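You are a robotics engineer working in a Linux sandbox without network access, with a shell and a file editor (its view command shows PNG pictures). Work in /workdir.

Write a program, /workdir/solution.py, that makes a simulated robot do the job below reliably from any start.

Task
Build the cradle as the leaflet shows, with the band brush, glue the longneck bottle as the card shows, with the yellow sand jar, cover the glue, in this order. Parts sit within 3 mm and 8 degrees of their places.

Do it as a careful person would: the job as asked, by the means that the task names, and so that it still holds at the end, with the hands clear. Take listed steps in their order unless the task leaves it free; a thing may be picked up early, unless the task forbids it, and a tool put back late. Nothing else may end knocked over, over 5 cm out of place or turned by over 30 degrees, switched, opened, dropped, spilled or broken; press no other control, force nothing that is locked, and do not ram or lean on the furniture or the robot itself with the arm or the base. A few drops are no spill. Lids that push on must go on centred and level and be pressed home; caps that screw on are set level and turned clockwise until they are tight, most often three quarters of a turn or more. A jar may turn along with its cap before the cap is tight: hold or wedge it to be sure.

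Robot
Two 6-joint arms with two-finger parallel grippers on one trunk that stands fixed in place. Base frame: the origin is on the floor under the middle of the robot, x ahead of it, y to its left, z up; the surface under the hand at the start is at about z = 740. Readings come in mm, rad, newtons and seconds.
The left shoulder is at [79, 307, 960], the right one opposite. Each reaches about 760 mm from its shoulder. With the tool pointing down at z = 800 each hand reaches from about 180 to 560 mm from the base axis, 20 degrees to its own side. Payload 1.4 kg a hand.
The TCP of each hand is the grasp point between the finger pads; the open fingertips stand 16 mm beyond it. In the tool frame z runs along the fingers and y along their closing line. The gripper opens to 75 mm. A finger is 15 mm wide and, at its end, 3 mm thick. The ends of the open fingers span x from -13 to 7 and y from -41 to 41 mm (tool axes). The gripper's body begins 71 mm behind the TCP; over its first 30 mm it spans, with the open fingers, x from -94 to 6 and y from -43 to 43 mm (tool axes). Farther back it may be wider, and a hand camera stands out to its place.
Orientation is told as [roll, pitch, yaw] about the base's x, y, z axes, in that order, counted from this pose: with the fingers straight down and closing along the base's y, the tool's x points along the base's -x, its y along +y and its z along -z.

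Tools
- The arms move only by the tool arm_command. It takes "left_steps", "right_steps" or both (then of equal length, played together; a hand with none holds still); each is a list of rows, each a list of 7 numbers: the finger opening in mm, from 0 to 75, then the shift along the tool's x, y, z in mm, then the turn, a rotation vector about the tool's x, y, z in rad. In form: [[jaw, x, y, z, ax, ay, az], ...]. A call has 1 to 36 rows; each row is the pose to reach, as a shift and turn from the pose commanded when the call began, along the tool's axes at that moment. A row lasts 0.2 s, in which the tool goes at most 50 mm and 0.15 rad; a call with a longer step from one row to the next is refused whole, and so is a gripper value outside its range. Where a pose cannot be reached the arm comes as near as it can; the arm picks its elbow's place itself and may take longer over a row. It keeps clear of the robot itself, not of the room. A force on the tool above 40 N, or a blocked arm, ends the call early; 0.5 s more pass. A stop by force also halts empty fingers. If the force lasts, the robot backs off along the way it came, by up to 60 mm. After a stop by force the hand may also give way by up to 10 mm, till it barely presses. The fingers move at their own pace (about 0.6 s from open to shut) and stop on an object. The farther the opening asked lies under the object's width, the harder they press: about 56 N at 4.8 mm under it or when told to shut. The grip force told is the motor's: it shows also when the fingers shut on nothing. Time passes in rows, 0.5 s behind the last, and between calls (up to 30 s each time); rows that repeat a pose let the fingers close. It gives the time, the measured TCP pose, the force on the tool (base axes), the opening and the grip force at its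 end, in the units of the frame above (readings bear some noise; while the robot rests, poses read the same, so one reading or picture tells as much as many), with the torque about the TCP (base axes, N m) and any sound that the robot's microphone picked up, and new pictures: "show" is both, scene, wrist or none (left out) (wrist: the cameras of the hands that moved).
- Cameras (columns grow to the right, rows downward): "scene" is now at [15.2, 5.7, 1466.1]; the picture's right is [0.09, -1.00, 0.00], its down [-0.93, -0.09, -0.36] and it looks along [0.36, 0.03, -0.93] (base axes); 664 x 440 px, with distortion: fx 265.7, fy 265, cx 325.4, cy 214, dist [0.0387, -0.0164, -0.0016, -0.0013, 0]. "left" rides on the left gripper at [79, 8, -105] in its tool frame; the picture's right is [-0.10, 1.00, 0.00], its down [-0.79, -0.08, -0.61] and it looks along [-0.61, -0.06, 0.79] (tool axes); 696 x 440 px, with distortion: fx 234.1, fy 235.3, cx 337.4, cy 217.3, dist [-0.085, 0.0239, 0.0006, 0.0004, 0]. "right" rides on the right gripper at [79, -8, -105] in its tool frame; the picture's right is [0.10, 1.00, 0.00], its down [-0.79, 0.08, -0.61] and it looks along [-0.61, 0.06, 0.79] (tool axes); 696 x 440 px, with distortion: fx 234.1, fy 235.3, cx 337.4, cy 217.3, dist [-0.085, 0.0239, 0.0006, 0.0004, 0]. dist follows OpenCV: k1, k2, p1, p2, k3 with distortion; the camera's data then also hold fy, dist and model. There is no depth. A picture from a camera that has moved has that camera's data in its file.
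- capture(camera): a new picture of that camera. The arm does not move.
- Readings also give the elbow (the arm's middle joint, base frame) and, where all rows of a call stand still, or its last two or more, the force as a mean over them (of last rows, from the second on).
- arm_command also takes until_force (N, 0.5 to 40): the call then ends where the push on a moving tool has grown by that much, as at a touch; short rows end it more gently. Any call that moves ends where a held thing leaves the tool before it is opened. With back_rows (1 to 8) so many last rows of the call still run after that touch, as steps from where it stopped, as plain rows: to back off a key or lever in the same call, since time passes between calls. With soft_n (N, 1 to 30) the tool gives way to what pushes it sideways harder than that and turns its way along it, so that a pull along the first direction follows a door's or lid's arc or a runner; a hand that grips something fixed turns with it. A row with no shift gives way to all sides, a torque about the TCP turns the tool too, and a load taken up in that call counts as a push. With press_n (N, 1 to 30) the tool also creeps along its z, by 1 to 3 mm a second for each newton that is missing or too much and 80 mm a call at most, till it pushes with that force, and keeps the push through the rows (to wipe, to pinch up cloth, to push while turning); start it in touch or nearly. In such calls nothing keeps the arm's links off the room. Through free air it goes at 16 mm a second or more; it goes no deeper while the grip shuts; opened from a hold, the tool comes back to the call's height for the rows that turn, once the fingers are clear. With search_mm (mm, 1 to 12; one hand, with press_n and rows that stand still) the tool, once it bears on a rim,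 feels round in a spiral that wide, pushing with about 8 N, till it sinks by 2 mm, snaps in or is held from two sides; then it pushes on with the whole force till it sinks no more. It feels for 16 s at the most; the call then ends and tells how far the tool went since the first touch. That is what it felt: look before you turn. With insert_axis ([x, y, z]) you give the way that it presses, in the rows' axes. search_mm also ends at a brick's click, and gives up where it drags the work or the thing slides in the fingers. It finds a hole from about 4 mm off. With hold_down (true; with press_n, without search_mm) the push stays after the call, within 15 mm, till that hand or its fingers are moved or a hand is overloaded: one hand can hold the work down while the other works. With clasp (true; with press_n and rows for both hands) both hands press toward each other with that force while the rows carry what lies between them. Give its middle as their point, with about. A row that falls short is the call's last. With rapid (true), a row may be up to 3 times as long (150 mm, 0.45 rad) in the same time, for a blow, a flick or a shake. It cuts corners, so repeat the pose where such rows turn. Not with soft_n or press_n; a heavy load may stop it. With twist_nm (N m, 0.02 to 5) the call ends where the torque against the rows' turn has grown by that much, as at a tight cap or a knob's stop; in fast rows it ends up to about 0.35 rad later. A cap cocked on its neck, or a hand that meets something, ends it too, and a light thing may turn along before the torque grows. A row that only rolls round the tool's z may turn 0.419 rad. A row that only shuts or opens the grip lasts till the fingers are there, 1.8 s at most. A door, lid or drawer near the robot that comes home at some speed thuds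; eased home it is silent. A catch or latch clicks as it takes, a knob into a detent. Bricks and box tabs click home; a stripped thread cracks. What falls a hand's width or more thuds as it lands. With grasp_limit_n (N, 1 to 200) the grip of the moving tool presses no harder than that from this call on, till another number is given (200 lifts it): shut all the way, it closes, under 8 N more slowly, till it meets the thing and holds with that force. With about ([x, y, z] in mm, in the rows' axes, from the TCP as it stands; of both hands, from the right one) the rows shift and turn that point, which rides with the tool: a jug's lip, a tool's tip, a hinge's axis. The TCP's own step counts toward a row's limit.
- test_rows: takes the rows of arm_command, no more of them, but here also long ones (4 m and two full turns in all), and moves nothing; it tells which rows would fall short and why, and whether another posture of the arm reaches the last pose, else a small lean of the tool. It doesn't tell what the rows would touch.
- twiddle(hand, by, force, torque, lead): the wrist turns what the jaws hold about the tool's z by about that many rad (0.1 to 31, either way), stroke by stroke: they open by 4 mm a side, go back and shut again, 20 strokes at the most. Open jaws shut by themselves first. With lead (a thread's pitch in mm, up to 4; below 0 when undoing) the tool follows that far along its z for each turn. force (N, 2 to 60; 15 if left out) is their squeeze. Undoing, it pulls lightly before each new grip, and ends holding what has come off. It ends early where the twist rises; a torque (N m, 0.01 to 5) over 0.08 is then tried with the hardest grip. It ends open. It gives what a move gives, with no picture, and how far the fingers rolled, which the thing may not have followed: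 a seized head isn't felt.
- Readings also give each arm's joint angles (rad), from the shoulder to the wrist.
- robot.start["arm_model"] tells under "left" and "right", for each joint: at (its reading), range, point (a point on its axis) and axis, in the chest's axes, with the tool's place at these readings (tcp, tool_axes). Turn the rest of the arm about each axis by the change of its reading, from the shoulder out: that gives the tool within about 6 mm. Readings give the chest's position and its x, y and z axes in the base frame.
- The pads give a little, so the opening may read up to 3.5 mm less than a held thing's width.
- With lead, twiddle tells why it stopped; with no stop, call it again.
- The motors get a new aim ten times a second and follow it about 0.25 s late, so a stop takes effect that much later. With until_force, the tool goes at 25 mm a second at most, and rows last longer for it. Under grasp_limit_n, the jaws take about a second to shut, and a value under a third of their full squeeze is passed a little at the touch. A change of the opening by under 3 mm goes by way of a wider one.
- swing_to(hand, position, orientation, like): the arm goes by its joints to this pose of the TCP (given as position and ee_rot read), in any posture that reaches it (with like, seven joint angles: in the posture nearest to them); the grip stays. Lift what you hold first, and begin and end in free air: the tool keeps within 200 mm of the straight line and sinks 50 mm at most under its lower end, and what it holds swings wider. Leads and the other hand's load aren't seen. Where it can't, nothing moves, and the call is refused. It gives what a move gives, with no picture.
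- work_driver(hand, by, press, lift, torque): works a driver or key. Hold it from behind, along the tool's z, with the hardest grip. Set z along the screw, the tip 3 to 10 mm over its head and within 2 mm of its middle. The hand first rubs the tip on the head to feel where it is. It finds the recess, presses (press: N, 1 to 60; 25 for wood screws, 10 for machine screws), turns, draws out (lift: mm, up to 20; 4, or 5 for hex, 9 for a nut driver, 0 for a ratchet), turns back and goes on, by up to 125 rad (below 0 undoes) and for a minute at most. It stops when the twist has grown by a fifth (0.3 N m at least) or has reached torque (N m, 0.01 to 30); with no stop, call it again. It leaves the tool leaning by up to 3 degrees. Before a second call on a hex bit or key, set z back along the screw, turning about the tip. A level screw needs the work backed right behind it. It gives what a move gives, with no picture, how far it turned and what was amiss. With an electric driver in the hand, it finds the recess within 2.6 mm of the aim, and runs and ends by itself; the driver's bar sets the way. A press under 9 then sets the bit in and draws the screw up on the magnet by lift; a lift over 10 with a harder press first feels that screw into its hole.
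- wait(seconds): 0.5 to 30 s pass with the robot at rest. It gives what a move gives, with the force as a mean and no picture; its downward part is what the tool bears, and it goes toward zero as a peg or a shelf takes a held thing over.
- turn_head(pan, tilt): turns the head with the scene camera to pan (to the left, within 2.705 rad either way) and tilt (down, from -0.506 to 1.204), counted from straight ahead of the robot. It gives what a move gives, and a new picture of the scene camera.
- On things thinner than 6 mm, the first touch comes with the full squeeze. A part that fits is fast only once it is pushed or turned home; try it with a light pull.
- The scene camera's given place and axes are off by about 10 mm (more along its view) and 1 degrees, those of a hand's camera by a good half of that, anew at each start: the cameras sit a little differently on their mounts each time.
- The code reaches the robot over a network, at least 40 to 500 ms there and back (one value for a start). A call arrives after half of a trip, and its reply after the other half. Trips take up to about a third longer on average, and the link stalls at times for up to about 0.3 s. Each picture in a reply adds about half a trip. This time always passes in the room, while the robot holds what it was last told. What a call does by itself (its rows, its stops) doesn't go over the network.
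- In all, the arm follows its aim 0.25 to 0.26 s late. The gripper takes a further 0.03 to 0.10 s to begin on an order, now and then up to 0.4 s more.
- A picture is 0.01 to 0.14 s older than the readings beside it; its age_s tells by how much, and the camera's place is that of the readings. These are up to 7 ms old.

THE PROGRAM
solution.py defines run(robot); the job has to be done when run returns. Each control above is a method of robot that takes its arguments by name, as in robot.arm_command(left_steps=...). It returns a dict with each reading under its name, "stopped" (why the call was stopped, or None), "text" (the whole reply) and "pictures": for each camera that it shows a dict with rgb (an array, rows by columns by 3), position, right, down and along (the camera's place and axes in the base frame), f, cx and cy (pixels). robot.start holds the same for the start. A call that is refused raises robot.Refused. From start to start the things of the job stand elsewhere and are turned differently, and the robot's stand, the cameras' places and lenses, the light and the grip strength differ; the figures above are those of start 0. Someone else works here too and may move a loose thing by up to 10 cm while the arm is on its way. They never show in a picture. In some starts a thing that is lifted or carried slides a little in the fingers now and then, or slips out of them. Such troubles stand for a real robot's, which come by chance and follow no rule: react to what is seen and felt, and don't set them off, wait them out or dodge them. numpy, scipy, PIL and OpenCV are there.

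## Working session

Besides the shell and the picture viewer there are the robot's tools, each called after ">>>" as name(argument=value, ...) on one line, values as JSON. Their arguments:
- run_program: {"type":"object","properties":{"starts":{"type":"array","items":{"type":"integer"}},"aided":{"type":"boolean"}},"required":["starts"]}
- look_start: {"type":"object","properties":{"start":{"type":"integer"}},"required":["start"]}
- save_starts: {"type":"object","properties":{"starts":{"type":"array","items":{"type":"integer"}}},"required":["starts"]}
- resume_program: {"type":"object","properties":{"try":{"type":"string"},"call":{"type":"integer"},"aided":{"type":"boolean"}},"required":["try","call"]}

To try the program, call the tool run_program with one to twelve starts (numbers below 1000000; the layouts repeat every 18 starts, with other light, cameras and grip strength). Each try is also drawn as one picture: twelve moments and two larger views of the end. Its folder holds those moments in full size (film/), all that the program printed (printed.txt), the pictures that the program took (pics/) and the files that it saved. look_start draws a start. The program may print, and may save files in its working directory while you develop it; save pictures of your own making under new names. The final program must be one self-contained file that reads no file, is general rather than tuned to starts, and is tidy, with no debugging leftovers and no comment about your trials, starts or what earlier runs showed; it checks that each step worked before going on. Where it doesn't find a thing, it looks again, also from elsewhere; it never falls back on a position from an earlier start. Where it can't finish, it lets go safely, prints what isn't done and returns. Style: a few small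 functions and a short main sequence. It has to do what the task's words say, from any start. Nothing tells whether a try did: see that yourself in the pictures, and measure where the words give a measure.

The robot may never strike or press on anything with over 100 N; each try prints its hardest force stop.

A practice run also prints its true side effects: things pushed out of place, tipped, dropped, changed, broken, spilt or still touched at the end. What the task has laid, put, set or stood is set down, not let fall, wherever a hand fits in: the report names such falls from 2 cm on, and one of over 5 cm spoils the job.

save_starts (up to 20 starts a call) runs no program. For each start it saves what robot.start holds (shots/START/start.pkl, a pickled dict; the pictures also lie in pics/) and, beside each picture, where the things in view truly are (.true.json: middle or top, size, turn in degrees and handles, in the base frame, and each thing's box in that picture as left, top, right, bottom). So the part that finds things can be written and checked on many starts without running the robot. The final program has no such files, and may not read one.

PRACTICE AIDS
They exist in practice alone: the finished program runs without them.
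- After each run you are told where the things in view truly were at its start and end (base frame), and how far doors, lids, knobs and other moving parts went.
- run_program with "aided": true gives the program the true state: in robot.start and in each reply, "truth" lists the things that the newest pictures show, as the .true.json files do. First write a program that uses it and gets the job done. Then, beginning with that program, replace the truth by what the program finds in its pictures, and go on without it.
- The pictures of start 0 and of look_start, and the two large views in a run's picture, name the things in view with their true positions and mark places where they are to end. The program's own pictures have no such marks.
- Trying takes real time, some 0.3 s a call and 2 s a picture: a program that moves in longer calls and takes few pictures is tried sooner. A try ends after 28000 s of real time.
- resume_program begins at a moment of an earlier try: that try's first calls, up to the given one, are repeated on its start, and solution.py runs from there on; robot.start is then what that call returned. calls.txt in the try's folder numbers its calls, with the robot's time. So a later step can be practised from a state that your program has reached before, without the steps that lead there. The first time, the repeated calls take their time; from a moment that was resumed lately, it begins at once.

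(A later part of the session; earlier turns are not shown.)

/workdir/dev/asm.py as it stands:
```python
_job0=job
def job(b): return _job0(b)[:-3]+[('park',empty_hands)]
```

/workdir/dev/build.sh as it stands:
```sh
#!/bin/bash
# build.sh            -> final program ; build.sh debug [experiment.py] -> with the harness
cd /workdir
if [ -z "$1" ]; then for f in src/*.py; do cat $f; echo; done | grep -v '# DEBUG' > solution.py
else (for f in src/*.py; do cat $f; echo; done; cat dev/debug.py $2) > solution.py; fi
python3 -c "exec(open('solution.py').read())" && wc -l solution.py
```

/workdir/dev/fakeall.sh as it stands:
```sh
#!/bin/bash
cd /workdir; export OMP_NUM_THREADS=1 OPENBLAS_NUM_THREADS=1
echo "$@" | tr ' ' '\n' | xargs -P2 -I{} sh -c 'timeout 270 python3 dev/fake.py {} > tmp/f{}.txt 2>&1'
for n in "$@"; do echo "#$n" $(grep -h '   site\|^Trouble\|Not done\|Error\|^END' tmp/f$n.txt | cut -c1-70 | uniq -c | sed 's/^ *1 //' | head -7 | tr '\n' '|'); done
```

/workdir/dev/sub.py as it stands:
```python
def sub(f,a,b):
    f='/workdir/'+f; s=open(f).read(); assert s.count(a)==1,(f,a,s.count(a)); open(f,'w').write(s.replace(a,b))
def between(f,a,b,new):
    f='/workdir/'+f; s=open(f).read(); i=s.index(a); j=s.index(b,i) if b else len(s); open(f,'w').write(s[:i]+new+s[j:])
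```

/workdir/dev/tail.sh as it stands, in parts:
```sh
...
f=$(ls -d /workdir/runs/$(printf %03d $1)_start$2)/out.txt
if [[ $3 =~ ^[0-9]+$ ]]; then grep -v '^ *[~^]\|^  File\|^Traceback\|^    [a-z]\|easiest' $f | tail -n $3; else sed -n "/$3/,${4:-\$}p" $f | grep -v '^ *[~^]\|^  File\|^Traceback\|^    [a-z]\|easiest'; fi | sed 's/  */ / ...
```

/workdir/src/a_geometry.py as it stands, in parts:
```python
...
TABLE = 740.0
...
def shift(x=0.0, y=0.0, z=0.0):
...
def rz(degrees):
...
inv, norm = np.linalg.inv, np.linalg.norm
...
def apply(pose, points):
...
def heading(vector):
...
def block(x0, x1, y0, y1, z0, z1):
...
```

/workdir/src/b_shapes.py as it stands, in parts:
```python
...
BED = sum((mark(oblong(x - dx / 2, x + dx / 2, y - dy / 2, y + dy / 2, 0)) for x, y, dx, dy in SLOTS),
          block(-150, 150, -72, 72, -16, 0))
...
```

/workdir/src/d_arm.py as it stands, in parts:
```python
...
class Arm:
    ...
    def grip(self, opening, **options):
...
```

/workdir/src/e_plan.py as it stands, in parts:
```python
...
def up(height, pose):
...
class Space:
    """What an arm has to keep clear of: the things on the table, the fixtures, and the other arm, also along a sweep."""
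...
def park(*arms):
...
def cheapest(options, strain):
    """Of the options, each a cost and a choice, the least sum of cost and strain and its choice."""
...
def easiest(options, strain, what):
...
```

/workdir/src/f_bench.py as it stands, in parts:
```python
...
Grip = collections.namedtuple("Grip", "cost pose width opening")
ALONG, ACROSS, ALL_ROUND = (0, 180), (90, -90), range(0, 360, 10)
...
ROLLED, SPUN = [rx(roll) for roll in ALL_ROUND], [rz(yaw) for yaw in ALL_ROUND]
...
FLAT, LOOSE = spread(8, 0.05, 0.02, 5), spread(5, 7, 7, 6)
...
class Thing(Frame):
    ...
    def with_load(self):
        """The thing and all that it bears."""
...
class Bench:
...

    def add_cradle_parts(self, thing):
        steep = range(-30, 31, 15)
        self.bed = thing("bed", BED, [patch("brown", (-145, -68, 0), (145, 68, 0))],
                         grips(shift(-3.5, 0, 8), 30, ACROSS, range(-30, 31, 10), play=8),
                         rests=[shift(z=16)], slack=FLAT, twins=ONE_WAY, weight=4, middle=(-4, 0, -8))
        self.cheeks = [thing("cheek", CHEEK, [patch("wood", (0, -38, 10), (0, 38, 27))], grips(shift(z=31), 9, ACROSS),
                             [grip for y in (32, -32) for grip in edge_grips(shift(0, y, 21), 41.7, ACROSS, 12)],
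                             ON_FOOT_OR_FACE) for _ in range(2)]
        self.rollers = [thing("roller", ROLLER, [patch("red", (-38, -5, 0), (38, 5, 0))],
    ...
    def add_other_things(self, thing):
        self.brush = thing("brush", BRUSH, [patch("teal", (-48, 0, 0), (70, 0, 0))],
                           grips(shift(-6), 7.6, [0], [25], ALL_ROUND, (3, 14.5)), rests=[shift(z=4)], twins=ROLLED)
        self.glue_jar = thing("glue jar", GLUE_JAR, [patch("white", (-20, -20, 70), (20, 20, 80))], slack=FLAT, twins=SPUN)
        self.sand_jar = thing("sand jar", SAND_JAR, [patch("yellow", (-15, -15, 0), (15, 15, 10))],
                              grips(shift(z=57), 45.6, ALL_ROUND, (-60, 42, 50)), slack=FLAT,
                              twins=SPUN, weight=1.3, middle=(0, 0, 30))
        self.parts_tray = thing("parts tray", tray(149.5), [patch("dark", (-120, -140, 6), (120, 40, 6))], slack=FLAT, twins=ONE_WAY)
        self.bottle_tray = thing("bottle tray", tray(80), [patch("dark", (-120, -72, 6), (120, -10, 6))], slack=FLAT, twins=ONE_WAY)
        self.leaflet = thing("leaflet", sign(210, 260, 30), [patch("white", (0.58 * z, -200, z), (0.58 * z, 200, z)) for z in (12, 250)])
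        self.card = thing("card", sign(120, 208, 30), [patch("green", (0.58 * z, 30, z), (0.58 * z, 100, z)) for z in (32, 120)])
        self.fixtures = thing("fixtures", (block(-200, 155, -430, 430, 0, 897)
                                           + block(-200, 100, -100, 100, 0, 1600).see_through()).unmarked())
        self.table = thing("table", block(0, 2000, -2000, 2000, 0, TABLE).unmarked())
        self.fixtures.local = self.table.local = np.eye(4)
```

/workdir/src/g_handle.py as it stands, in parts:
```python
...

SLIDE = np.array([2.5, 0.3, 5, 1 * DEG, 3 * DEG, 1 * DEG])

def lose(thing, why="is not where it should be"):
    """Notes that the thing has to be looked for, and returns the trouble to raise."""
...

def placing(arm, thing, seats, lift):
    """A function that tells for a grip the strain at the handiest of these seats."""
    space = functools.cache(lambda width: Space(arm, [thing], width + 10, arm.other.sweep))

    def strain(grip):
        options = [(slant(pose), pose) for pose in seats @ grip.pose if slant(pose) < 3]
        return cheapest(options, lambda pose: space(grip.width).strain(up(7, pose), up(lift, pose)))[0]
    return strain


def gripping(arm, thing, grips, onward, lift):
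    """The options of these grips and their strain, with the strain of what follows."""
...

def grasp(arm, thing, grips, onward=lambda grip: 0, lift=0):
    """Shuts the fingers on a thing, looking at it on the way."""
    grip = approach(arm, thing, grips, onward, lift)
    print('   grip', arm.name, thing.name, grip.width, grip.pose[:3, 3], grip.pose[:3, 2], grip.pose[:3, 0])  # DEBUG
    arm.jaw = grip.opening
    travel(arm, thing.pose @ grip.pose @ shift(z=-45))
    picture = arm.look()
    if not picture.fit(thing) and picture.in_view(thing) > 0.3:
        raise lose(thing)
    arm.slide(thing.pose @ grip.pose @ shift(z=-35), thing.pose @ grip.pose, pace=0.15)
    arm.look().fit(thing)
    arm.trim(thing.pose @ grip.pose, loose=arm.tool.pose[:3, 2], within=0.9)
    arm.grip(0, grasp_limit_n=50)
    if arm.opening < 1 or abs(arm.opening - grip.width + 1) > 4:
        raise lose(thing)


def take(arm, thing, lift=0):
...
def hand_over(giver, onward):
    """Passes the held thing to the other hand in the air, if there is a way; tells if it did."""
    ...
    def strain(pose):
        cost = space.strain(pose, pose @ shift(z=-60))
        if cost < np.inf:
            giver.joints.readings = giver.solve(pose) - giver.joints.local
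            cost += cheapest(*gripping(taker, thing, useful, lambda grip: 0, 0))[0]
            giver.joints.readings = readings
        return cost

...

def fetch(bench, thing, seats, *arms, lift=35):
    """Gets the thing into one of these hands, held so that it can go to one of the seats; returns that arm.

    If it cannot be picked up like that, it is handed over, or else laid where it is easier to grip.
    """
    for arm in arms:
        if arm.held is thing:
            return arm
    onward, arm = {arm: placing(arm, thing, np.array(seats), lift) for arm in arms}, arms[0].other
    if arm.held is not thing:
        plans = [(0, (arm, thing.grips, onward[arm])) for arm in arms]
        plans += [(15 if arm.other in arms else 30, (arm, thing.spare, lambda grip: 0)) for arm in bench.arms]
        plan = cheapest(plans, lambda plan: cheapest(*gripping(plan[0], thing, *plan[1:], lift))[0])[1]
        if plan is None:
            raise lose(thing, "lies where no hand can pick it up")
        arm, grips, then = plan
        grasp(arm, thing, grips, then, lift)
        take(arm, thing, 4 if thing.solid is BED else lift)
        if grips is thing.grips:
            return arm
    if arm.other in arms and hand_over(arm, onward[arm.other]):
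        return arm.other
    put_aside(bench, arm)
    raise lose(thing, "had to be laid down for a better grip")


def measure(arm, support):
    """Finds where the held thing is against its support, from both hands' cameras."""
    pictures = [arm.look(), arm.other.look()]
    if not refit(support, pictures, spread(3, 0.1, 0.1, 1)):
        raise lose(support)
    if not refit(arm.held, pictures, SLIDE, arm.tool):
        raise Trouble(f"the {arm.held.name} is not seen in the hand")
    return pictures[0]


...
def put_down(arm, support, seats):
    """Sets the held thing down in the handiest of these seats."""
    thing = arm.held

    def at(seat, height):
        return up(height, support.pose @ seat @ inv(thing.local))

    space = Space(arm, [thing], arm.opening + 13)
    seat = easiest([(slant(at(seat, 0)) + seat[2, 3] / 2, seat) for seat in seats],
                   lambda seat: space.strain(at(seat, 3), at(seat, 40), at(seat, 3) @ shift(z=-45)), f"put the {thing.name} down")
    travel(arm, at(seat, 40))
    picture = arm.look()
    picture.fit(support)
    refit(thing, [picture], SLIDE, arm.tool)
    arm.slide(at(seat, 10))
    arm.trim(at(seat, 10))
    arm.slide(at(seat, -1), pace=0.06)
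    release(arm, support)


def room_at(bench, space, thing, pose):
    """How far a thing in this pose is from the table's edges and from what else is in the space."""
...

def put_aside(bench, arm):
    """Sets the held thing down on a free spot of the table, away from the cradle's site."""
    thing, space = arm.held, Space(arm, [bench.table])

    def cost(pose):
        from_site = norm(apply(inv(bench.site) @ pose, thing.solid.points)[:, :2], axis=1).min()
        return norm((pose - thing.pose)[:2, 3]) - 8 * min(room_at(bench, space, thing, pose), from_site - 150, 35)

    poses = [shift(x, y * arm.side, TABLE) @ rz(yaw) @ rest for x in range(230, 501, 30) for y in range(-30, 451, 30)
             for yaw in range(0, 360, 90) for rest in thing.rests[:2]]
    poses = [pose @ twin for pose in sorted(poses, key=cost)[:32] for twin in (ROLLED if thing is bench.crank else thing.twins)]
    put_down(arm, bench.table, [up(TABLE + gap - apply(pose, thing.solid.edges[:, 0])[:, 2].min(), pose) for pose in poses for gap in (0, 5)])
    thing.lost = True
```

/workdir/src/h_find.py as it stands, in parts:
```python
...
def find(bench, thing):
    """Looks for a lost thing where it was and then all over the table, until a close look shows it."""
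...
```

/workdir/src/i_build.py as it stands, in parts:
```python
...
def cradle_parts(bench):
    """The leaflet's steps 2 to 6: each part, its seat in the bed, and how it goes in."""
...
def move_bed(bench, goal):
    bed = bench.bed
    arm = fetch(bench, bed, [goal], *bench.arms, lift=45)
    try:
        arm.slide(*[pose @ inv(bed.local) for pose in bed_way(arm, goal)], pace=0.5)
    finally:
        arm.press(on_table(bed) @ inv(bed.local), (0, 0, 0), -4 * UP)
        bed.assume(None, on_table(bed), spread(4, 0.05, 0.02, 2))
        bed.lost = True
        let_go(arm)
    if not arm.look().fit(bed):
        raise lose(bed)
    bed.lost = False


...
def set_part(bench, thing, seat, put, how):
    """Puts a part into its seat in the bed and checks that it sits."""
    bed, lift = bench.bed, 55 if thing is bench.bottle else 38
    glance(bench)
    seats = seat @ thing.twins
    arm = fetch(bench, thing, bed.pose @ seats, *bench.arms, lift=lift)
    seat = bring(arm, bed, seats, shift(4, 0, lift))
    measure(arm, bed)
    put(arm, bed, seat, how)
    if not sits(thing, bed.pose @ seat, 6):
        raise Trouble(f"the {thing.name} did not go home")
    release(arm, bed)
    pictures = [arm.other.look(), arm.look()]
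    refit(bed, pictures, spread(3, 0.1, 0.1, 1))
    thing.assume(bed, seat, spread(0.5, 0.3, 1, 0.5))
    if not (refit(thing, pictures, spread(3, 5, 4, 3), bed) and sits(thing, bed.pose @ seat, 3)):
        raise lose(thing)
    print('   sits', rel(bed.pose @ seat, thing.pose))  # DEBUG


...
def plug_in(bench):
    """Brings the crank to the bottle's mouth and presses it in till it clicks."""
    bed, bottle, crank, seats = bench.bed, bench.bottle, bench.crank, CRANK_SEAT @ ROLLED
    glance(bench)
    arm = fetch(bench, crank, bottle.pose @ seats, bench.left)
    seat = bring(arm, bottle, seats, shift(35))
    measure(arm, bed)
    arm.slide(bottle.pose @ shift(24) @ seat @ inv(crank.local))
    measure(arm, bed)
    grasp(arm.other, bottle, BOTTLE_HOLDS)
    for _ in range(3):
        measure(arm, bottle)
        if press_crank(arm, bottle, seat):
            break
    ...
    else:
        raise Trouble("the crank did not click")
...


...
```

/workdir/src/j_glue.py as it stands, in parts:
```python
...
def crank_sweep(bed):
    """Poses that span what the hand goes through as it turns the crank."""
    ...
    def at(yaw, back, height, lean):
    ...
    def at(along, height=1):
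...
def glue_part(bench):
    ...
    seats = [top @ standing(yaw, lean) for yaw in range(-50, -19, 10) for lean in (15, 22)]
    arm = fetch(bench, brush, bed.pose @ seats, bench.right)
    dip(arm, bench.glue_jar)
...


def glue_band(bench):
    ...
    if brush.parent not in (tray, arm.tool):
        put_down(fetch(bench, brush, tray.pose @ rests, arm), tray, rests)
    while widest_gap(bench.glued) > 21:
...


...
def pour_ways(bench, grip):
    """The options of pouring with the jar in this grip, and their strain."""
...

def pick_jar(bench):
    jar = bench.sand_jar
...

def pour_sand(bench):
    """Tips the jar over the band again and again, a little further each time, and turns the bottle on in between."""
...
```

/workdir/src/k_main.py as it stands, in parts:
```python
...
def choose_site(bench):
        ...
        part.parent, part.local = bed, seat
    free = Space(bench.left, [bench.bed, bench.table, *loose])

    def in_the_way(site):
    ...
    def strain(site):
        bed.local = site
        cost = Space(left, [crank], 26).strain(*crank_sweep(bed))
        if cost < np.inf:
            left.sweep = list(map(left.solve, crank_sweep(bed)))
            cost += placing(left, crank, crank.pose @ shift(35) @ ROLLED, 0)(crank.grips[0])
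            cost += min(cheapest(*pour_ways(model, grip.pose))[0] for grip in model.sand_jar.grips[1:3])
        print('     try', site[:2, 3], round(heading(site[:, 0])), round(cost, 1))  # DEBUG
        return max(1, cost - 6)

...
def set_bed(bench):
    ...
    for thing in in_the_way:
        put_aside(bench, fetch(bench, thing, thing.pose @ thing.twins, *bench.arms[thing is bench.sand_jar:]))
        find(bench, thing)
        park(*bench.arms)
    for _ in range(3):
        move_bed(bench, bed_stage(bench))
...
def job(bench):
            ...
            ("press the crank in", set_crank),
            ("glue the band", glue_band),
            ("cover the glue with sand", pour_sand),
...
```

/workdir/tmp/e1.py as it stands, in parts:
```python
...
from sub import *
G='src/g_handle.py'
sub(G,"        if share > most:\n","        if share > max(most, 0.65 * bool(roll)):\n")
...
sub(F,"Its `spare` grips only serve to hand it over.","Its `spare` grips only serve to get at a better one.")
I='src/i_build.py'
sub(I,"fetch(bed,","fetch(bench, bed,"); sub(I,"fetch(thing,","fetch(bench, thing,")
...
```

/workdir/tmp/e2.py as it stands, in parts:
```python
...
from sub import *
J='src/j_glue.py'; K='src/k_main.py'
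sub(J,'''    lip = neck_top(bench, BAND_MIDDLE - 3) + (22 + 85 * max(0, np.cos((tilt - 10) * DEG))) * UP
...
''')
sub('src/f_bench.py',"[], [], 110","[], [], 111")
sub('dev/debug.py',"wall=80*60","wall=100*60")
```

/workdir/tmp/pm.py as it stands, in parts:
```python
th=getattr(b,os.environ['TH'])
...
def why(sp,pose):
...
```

```bash
cd /workdir && cat > tmp/e3.py <<'EOF'
import sys; sys.path.insert(0,'dev')
from sub import *
J='src/j_glue.py'; K='src/k_main.py'; G='src/g_handle.py'; F='src/f_bench.py'; I='src/i_build.py'
sub(F,"block(-200, 100, -100, 100, 0, 1600)","block(-200, 45, -100, 100, 0, 1600)")
sub(F,'''grips(shift(z=57), 45.6, ALL_ROUND, (-60, 42, 50)), slack=FLAT,
                              twins=SPUN,''','''grips(shift(z=57), 45.6, ALL_ROUND, (42, 50)), grips(shift(z=60), 45.6, ALL_ROUND, (0, -25)),
                              slack=FLAT, twins=SPUN,''')
sub(F,'''    def add_cradle_parts(self''','''    def hands_for(self, thing):
        return {self.crank: [self.left], self.brush: [self.right], self.sand_jar: [self.right]}.get(thing, self.arms)

    def add_cradle_parts(self''')
sub(G,"space(grip.width).strain(up(7, pose), up(lift, pose)))[0]","space(grip.width).strain(up(7, pose), up(lift, pose), up(7, pose) @ BACK))[0]")
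sub(G,"SLIDE = np.array","BACK = shift(z=-45)\nSLIDE = np.array")
sub(G,"thing.pose @ grip.pose @ shift(z=-45))","thing.pose @ grip.pose @ BACK)")
sub(G,"at(seat, 3) @ shift(z=-45))","at(seat, 3) @ BACK)")
sub(G,'''def grasp(arm, thing, grips, onward=lambda grip: 0, lift=0):''','''def grasp(arm, thing, grips, onward=any_way, lift=0):''')
sub(G,"useful, lambda grip: 0, 0))","useful, any_way, 0))")
sub(G,"def placing(",'''def any_way(_):
    return 0


def placing(''')
between(G,"def fetch(","def measure(",'''def pick_up(thing, plans, lift):
    """Lifts the thing by the handiest plan: an arm, its grips, and the strain of what follows.  Returns that plan."""
    plan = cheapest(plans, lambda plan: cheapest(*gripping(plan[0], thing, *plan[1:], lift))[0])[1]
    if plan is None:
        raise lose(thing, "lies where no hand can pick it up")
    grasp(plan[0], thing, *plan[1:], lift)
    take(plan[0], thing, 4 if thing.solid is BED else lift)
    return plan


def fetch(bench, thing, seats, lift=35):
    """Gets the thing into a hand, held so that it can go to one of the seats; returns that arm.

    If it cannot be picked up like that, it is handed over, or else laid where it is easier to grip.
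    """
    arm = next((arm for arm in bench.arms if arm.held is thing), None)
    if arm in bench.hands_for(thing):
        return arm
    onward = {arm: placing(arm, thing, np.array(seats), lift) for arm in bench.hands_for(thing)}
    if arm is None:
        plans = [(0, (arm, thing.grips, onward[arm])) for arm in onward]
        plans += [(15 if arm.other in onward else 30, (arm, thing.spare, any_way)) for arm in bench.arms]
        arm, grips, _ = pick_up(thing, plans, lift)
        if grips is thing.grips:
            return arm
    if arm.other in onward and hand_over(arm, onward[arm.other]):
        return arm.other
    put_aside(bench, arm)
    raise lose(thing, "had to be laid down for a better grip")


''')
between(G,"def put_aside(",None,'''def put_aside(bench, arm):
    """Sets the held thing down on a free spot of the table, away from the cradle's site, where it is easy to grip."""
    thing, space, hold = arm.held, Space(arm, [bench.table]), Grip(0, inv(arm.held.local), arm.opening + 3, 0)

    def cost(pose):
        from_site = norm(np.maximum(abs(apply(inv(bench.site) @ pose, thing.solid.points)[:, :2]) - (120, 0), 0), axis=1).min() - 110
        room = min(room_at(bench, space, thing, pose), from_site, 35)
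        return norm((pose - thing.pose)[:2, 3]) / 40 + (35 - room) / 5 + 99 * (room < 5)

    def seats(pose):
        return np.array([up(TABLE + gap - apply(pose @ twin, thing.solid.edges[:, 0])[:, 2].min(), pose @ twin)
                         for twin in (ROLLED if thing is bench.crank else thing.twins) for gap in (0, 5)])

    def strain(pose):
        now, options = placing(arm, thing, up(-4, seats(pose)), 44)(hold), [(grip.cost, grip) for grip in thing.grips]
        return now + (now < np.inf and min(20, *[cheapest(options, placing(hand, thing, up(-7, pose[None]), 60))[0]
                                                 for hand in bench.hands_for(thing)]))

    poses = [shift(x, y * arm.side, TABLE) @ rz(yaw) @ rest for x in range(230, 501, 30) for y in range(-60, 481, 30)
             for yaw in range(0, 360, 360 if thing.twins is SPUN else 90) for rest in thing.rests[:2]]
    pose = easiest([option for option in zip(map(cost, poses), poses) if option[0] < 99], strain, f"put the {thing.name} aside")
    print('   aside', thing.name, thing.place, pose[:3, 3], heading(pose[:, 0]), time.process_time())  # DEBUG
    put_down(arm, bench.table, seats(pose))
    thing.lost = True


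def move_aside(bench, thing):
    put_aside(bench, pick_up(thing, [(0, (arm, [*thing.grips, *thing.spare], any_way)) for arm in bench.arms], 50)[0])
    find(bench, thing)
    park(*bench.arms)
''')
sub(I,"fetch(bench, bed, [goal], *bench.arms, lift=45)","fetch(bench, bed, [goal], 45)")
sub(I,"bed.pose @ seats, *bench.arms, lift=lift)","bed.pose @ seats, lift)")
sub(I,"bottle.pose @ seats, bench.left)","bottle.pose @ seats)")
sub(J,"bed.pose @ seats, bench.right)","bed.pose @ seats)")
sub(J,"tray.pose @ rests, arm)","tray.pose @ rests)")
sub(K,'''        put_aside(bench, fetch(bench, thing, thing.pose @ thing.twins, *bench.arms[thing is bench.sand_jar:]))
        find(bench, thing)
        park(*bench.arms)
''','''        move_aside(bench, thing)
''')
sub(K,"model.sand_jar.grips[1:3]","model.sand_jar.grips[:2]")
between(J,"def pick_jar(","def pour_sand(",'''def free_jar(bench):
    """Moves the sand jar if there is no room to grip it for pouring; returns the strain of pouring, by grip."""
    jar = bench.sand_jar
    park(bench.left)
    costs = {round(grip.pose[2, 2], 2): cheapest(*pour_ways(bench, grip.pose))[0] - grip.cost for grip in jar.grips[:2]}

    def onward(grip):
        return costs[round(grip.pose[2, 2], 2)]

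    print('   costs', costs, cheapest(*gripping(bench.right, jar, jar.grips, any_way, 60))[0])  # DEBUG
    if cheapest(*gripping(bench.right, jar, jar.grips, onward, 60))[0] > min(costs.values()) + 12:
        move_aside(bench, jar)
    return onward


def pick_jar(bench):
    jar = bench.sand_jar
    grasp(bench.right, jar, jar.grips, free_jar(bench), 60)
    bench.jar_home = jar.pose
    take(bench.right, jar, 60)


''')
sub(K,'''            ("glue the band", glue_band),''','''            ("make room at the sand jar", free_jar),
            ("glue the band", glue_band),''')
sub('dev/asm.py',"[:-3]","[:-3]")
EOF
python3 tmp/e3.py; dev/build.sh debug; time SKIP=short,parts dev/fakeall.sh 7 8 12 14 15 17; for n in 7 8 12 14 15 17; do echo "#$n"; grep -h "   aside\|costs" tmp/f$n.txt | sed 's/np.float64//g; s/\(\.[0-9]\)[0-9]*/\1/g'; done
```

```text
2229 solution.py
#7 site [430. -10.] 62.0 24.708425079670832 []|Trouble: the crank had to be laid down for a better grip|END calls 251 t 511.3999999999994 cpu 40 wall 1|
#8 site [ 380. -130.] 58.00000000000001 19.708425079670832 ['sand jar'|Trouble: the crank had to be laid down for a better grip|END calls 257 t 527.8999999999997 cpu 45 wall 1|
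#12 site [440. 50.] 62.0 13.708425079670832 ['crank']|END calls 249 t 520.7499999999993 cpu 27 wall 0|
#14 site [420. -60.] 62.0 31.06456065796161 []|END calls 229 t 471.34999999999945 cpu 30 wall 1|
#15 site [420. -90.] 62.0 17.708425079670832 ['sand jar']|END calls 244 t 506.39999999999964 cpu 35 wall 1|
#17 site [370. 50.] 58.00000000000001 34.70102072501299 []|Trouble: the crank had to be laid down for a better grip|END calls 238 t 496.2499999999995 cpu 48 wall 1|
#7
   aside crank [ 581.5 -122.7  791.1] [ 440. -270.  754.] 180.0 27.2
   costs {(-0.7): (3.4), (-0.6): (1.3)} 4.5
   costs {(-0.7): (3.4), (-0.6): (1.3)} 4.5
#8
   aside sand jar [ 311.9 -168.0  789.3] [ 380. -390.  740.] 0.0 17.5
   aside crank [ 304.8 -398.1  785.4] [ 350. -450.  754.] 180.0 32.1
   costs {(-0.7): (2.0), (-0.6): (0.5)} 3.5
   costs {(-0.7): (2.0), (-0.6): (0.5)} 3.4
#12
   aside crank [ 353.3 -105.2  805.4] [380. 210. 754.] 180.0 12.8
   costs {(-0.7): (5.9), (-0.6): (2.2)} inf
   aside sand jar [ 409.6 -163.1  790.1] [ 410. -390.  740.] 0.0 23.4
   costs {(-0.7): (5.8), (-0.6): (2.2)} 3.1
#14
   costs {(-0.7): (4.7), (-0.6): (1.0)} inf
   aside sand jar [ 389.3 -270.0  790.1 ] [ 380. -480.  740.] 0.0 26.2
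   costs {(-0.7): (4.8), (-0.6): (1.0)} 3.1
#15
   aside sand jar [338.5 -96.1 790.2] [ 410. -360.  740.] 0.0 20.4
   costs {(-0.7): (3.0), (-0.6): (1.2)} 4.0
   costs {(-0.7): (3.0), (-0.6): (1.2)} 4.0
#17
   aside crank [ 379.9 -166.3  786.0] [500. -30. 754.] -90.0 30.2
   costs {(-0.7): (4.2), (-0.6): (0.9)} 3.1
   costs {(-0.7): (4.2), (-0.6): (0.9)} 3.1
real	2m5.726s
user	3m46.379s
sys	0m0.451s
```

```bash
cd /workdir && cat > tmp/e4.py <<'EOF'
import sys; sys.path.insert(0,'dev')
from sub import *
G='src/g_handle.py'
sub(G,"from_site, 35)","from_site, 70)"); sub(G,"(35 - room) / 5 + 99 * (room < 5)","(70 - room) ** 2 / 400 + 99 * (room < 5)")
between(G,"    def strain(pose):\n        now, options","    poses = [shift(x, y * arm.side",'''    def later(hand, pose):
        extra, grips = (0, thing.grips) if hand in bench.hands_for(thing) else (10, thing.spare)
        return cheapest([(extra + grip.cost, grip) for grip in grips], placing(hand, thing, up(-7, pose[None]), 60))[0]

    def strain(pose):
        now = placing(arm, thing, up(-4, seats(pose)), 44)(hold)
        return now + (now < np.inf and min(30, *[later(hand, pose) for hand in bench.arms]))

''')
EOF
python3 tmp/e4.py; dev/build.sh debug; time SKIP=short dev/fakeall.sh 0 1 2 3 4 5 6 7 8 9 10 11 12 13 14 15 16 17; for n in $(seq 0 17); do echo "#$n" $(grep -h "   aside" tmp/f$n.txt | sed 's/np.float64//g; s/\.[0-9]*//g'; grep -h "   way" tmp/f$n.txt); done
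```

```text
2232 solution.py
#0 site [310. 100.] 58.00000000000001 14.452647441756596 ['sand jar']|Trouble: no room to turn the bed| site [310. 100.] 58.00000000000001 14.452647441756596 ['sand jar']|Trouble: no room to turn the bed| site [310. 100.] 58.00000000000001 14.452647441756596 ['sand jar']|Trouble: no room to turn the bed| site [310. 100.] 58.00000000000001 14.452647441756596 ['sand jar']|
#1 site [410. 40.] 58.00000000000001 36.921804430595245 []|END calls 467 t 982.5000000000033 cpu 46 wall 1|
#2 site [350. -20.] 46.0 26.5964525291465 []| 4 Trouble: found no way to grip the sand jar|Not done: aborted|END calls 512 t 1012.3500000000032 cpu 63 wall 1|
#3 site [340. 60.] 62.0 23.755908550576862 []|END calls 458 t 935.1500000000024 cpu 50 wall 1|
#4 site [390. -50.] 54.0 27.3721353762579 []|END calls 461 t 967.8000000000029 cpu 48 wall 1|
#5 site [390. 30.] 54.0 25.214452437772678 []|END calls 458 t 928.7500000000031 cpu 45 wall 1|
#6 site [390. 20.] 58.00000000000001 28.029405399884666 []|END calls 463 t 946.3000000000026 cpu 50 wall 1|
#7 site [430. -10.] 62.0 24.708425079670832 []|Trouble: the crank had to be laid down for a better grip|END calls 505 t 1030.7500000000039 cpu 76 wall 1|
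#8 site [ 380. -130.] 58.00000000000001 19.708425079670832 ['sand jar'| 4 Trouble: the end stop lies where no hand can pick it up|Not done: aborted|END calls 238 t 468.34999999999945 cpu 38 wall 1|
#9 site [440. 50.] 62.0 29.708425079670832 []|END calls 477 t 972.0000000000033 cpu 45 wall 1|
#10 site [440. 50.] 62.0 24.708425079670832 ['sand jar']|END calls 487 t 1007.1000000000042 cpu 53 wall 1|
#11 site [420. 20.] 58.00000000000001 27.708425079670832 []|END calls 483 t 1001.9000000000038 cpu 55 wall 1|
#12 site [440. 50.] 62.0 13.708425079670832 ['crank']|END calls 505 t 1035.4000000000042 cpu 48 wall 1|
#13 site [420. -30.] 62.0 22.66525008366426 []|END calls 462 t 941.3500000000031 cpu 46 wall 1|
#14 site [420. -60.] 62.0 31.06456065796161 []|END calls 480 t 976.4500000000033 cpu 44 wall 1|
#15 site [420. -90.] 62.0 17.708425079670832 ['sand jar']|END calls 500 t 1015.2500000000041 cpu 54 wall 1|
#16 site [320. 30.] 58.00000000000001 15.708425079670832 []|END calls 455 t 918.9000000000024 cpu 53 wall 1|
#17 site [370. 50.] 58.00000000000001 34.70102072501299 []|Trouble: the crank had to be laid down for a better grip|END calls 489 t 995.7500000000034 cpu 88 wall 1|
#0 aside sand jar [210 71 789] [470 30 740] 0 10 aside sand jar [469 30 790] [470 30 740] 0 24 aside sand jar [470 29 792] [470 30 740] 0 39 aside sand jar [471 29 793] [470 30 740] 0 53
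#1 way (90, 320)
#2 aside sand jar [253 153 788] [290 180 740] 0 43 aside sand jar [290 179 789] [290 180 740] 0 48 aside sand jar [290 179 789] [290 180 740] 0 53 aside sand jar [290 179 789 ] [290 180 740] 0 58 aside sand jar [290 179 789] [290 180 740] 0 63
#3 way (90, 0)
#4 way (90, 40)
#5 way (90, 300)
#6 way (90, 210)
#7 aside crank [ 581 -122 792] [ 410 -300 754] 180 62 way (90, 200)
#8 aside sand jar [ 311 -168 789] [ 380 -390 740] 0 19
#9 way (90, 250)
#10 aside sand jar [346 -18 791] [ 410 -210 740] 0 16 way (90, 340)
#11 way (90, 250)
#12 aside crank [ 353 -105 805] [380 210 754] 180 14 aside sand jar [ 409 -163 790] [ 410 -390 740] 0 43 way (90, 90)
#13 way (90, 330)
#14 aside sand jar [ 389 -270 790] [ 380 -480 740] 0 40 way (90, 50)
#15 aside sand jar [338 -96 790] [ 410 -390 740] 0 17 way (90, 180)
#16 way (90, 300)
#17 aside crank [ 380 -166 786] [500 -30 754] -90 73 way (90, 280)
real	8m45.103s
user	15m59.068s
sys	0m1.353s
```

```bash
cd /workdir && cat > tmp/e5.py <<'EOF'
import sys; sys.path.insert(0,'dev')
from sub import *
G='src/g_handle.py'; K='src/k_main.py'; F='src/f_bench.py'
between(G,"        from_site = norm(np.maximum","        room = min(",'''        from_site = min(norm(apply(inv(site) @ pose, thing.solid.points)[:, :2], axis=1).min() for site in (bench.site, bench.bed.pose))
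''')
sub(G,"pose), from_site, 70)","pose), 2 * from_site - 300, 70)")
sub(G,'''    put_aside(bench, pick_up(thing, [(0, (arm, [*thing.grips, *thing.spare], any_way)) for arm in bench.arms], 50)[0])
''','''    plans = [(20 * (arm not in bench.hands_for(thing)), (arm, [*thing.grips, *thing.spare], any_way)) for arm in bench.arms]
    put_aside(bench, pick_up(thing, plans, 50)[0])
''')
sub(F,"45.6, ALL_ROUND, (0, -25))","45.6, ALL_ROUND, (0, -25, -50))")
sub(K,'''        cost = Space(left, [crank], 26).strain(*crank_sweep(bed))
''','''        cost = Space(left, [crank], 26).strain(*crank_sweep(bed))
        if cost < np.inf:
            cost += min(bare.strain(pose, up(38, pose)) for pose in model.stop.pose @ [grip.pose for grip in model.stop.grips])
''')
sub(K,'''    free = Space(bench.left, [bench.bed, bench.table, *loose])
''','''    free, bare = Space(bench.left, [bench.bed, bench.table, *loose]), Space(left, bed.with_load(), 25)
''')
sub(K,"max(1, cost - 6)","max(1, cost - 7)")
EOF
python3 tmp/e5.py; dev/build.sh debug; time SKIP=short dev/fakeall.sh 0 2 8 16; for n in 0 2 8 16; do echo "#$n" $(grep -h "   aside" tmp/f$n.txt | sed 's/np.float64//g; s/\.[0-9]*//g'; grep -h "   way" tmp/f$n.txt); done
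```

```text
2235 solution.py
#0 site [310. 100.] 58.00000000000001 14.452647441756596 ['sand jar']|END calls 480 t 964.2500000000026 cpu 58 wall 1|
#2 site [350. -20.] 54.0 19.778650574182702 []|END calls 483 t 1002.5000000000033 cpu 58 wall 1|
#8 site [ 380. -130.] 58.00000000000001 19.708425079670832 ['sand jar'| 4 Trouble: the end stop lies where no hand can pick it up|Not done: aborted|END calls 238 t 467.14999999999947 cpu 40 wall 1|
#16 site [320. 30.] 58.00000000000001 15.708425079670832 []|END calls 455 t 918.9000000000024 cpu 63 wall 1|
#0 aside sand jar [210 71 791] [ 260 -120 740] 0 17 way (90, 40)
#2 aside sand jar [254 152 794] [ 320 -420 740] 0 51 way (90, 290)
#8 aside sand jar [ 311 -168 789] [ 350 -330 740] 0 14
#16 way (90, 300)
real	2m1.851s
user	3m38.538s
sys	0m0.309s
```

```bash
cd /workdir; cat >> tmp/pm.py <<'EOF'
if th is b.stop:
    seat=[p for p in cradle_parts(b) if p[0] is th][0][1]
    for arm in b.arms:
        sp=Space(arm,[th],20)
        for g in th.grips:
            print(arm.name,g.pose[:3,2],'pick',why(Space(arm,[],g.opening),th.pose@g.pose),[[why(sp,p) for p in (up(7,t),up(38,t),up(7,t)@BACK)] for t in b.bed.pose@seat@th.twins@g.pose])
EOF
TH=stop PM=tmp/pm.py SKIP=short python3 -u dev/fake.py 8 > tmp/p8.txt 2>&1; grep "pick ok" tmp/p8.txt | sed 's/  */ /g' | tr -d "'" | cut -c1-200
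```

```text
left [ 0. 0.64 -0.77] pick ok [[reach, reach, reach], [ok, ok, thing-10[ 167. -160. 891. 22.]]]
left [ 0. 0.5 -0.87] pick ok [[reach, reach, reach], [reach, reach, reach]]
left [ 0. 0.34 -0.94] pick ok [[reach, reach, reach], [reach, reach, reach]]
left [ 0. 0.17 -0.98] pick ok [[reach, reach, reach], [reach, reach, reach]]
left [ 0. 0. -1.] pick ok [[reach, reach, reach], [reach, reach, reach]]
```

```bash
cd /workdir && python3 - <<'EOF'
import sys; sys.path.insert(0,'dev')
from sub import *
sub('src/k_main.py',"bare.strain(pose, up(38, pose)) for","bare.strain(pose, up(38, pose), pose @ BACK) for")
EOF
dev/build.sh debug; time SKIP=short dev/fakeall.sh 8 15 14 4; for n in 8 15 14 4; do echo "#$n" $(grep -h "   aside" tmp/f$n.txt | sed 's/np.float64//g; s/\.[0-9]*//g'; grep -h "   way\|place the bed" tmp/f$n.txt); done
```

```text
2235 solution.py
#8 site [ 400. -130.] 58.00000000000001 22.59042147032551 ['sand jar']|Trouble: the crank had to be laid down for a better grip|END calls 539 t 1056.6500000000037 cpu 76 wall 1|
#15 site [420. -90.] 62.0 17.708425079670832 ['sand jar']|END calls 515 t 1040.9000000000044 cpu 49 wall 1|
#14 site [420. -60.] 62.0 31.06456065796161 []|END calls 480 t 976.4500000000033 cpu 50 wall 1|
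#4 site [390. -50.] 54.0 27.3721353762579 []|END calls 461 t 967.8000000000029 cpu 45 wall 1|
#8 aside sand jar [ 311 -168 789] [ 350 -330 740] 0 12 aside crank [ 304 -398 785] [ 350 -420 754] 180 64 easiest place the bed 11.51 way (90, 320)
#15 aside sand jar [338 -96 790] [ 410 -330 740] 0 11 aside sand jar [ 410 -330 790] [ 410 -360 740] 0 46 easiest place the bed 9.76 way (90, 40)
#14 aside sand jar [ 389 -270 790] [ 380 -480 740] 0 45 easiest place the bed 3.71 way (90, 50)
#4 easiest place the bed 2.66 way (90, 40)
real	2m2.149s
user	3m39.845s
sys	0m0.288s
```

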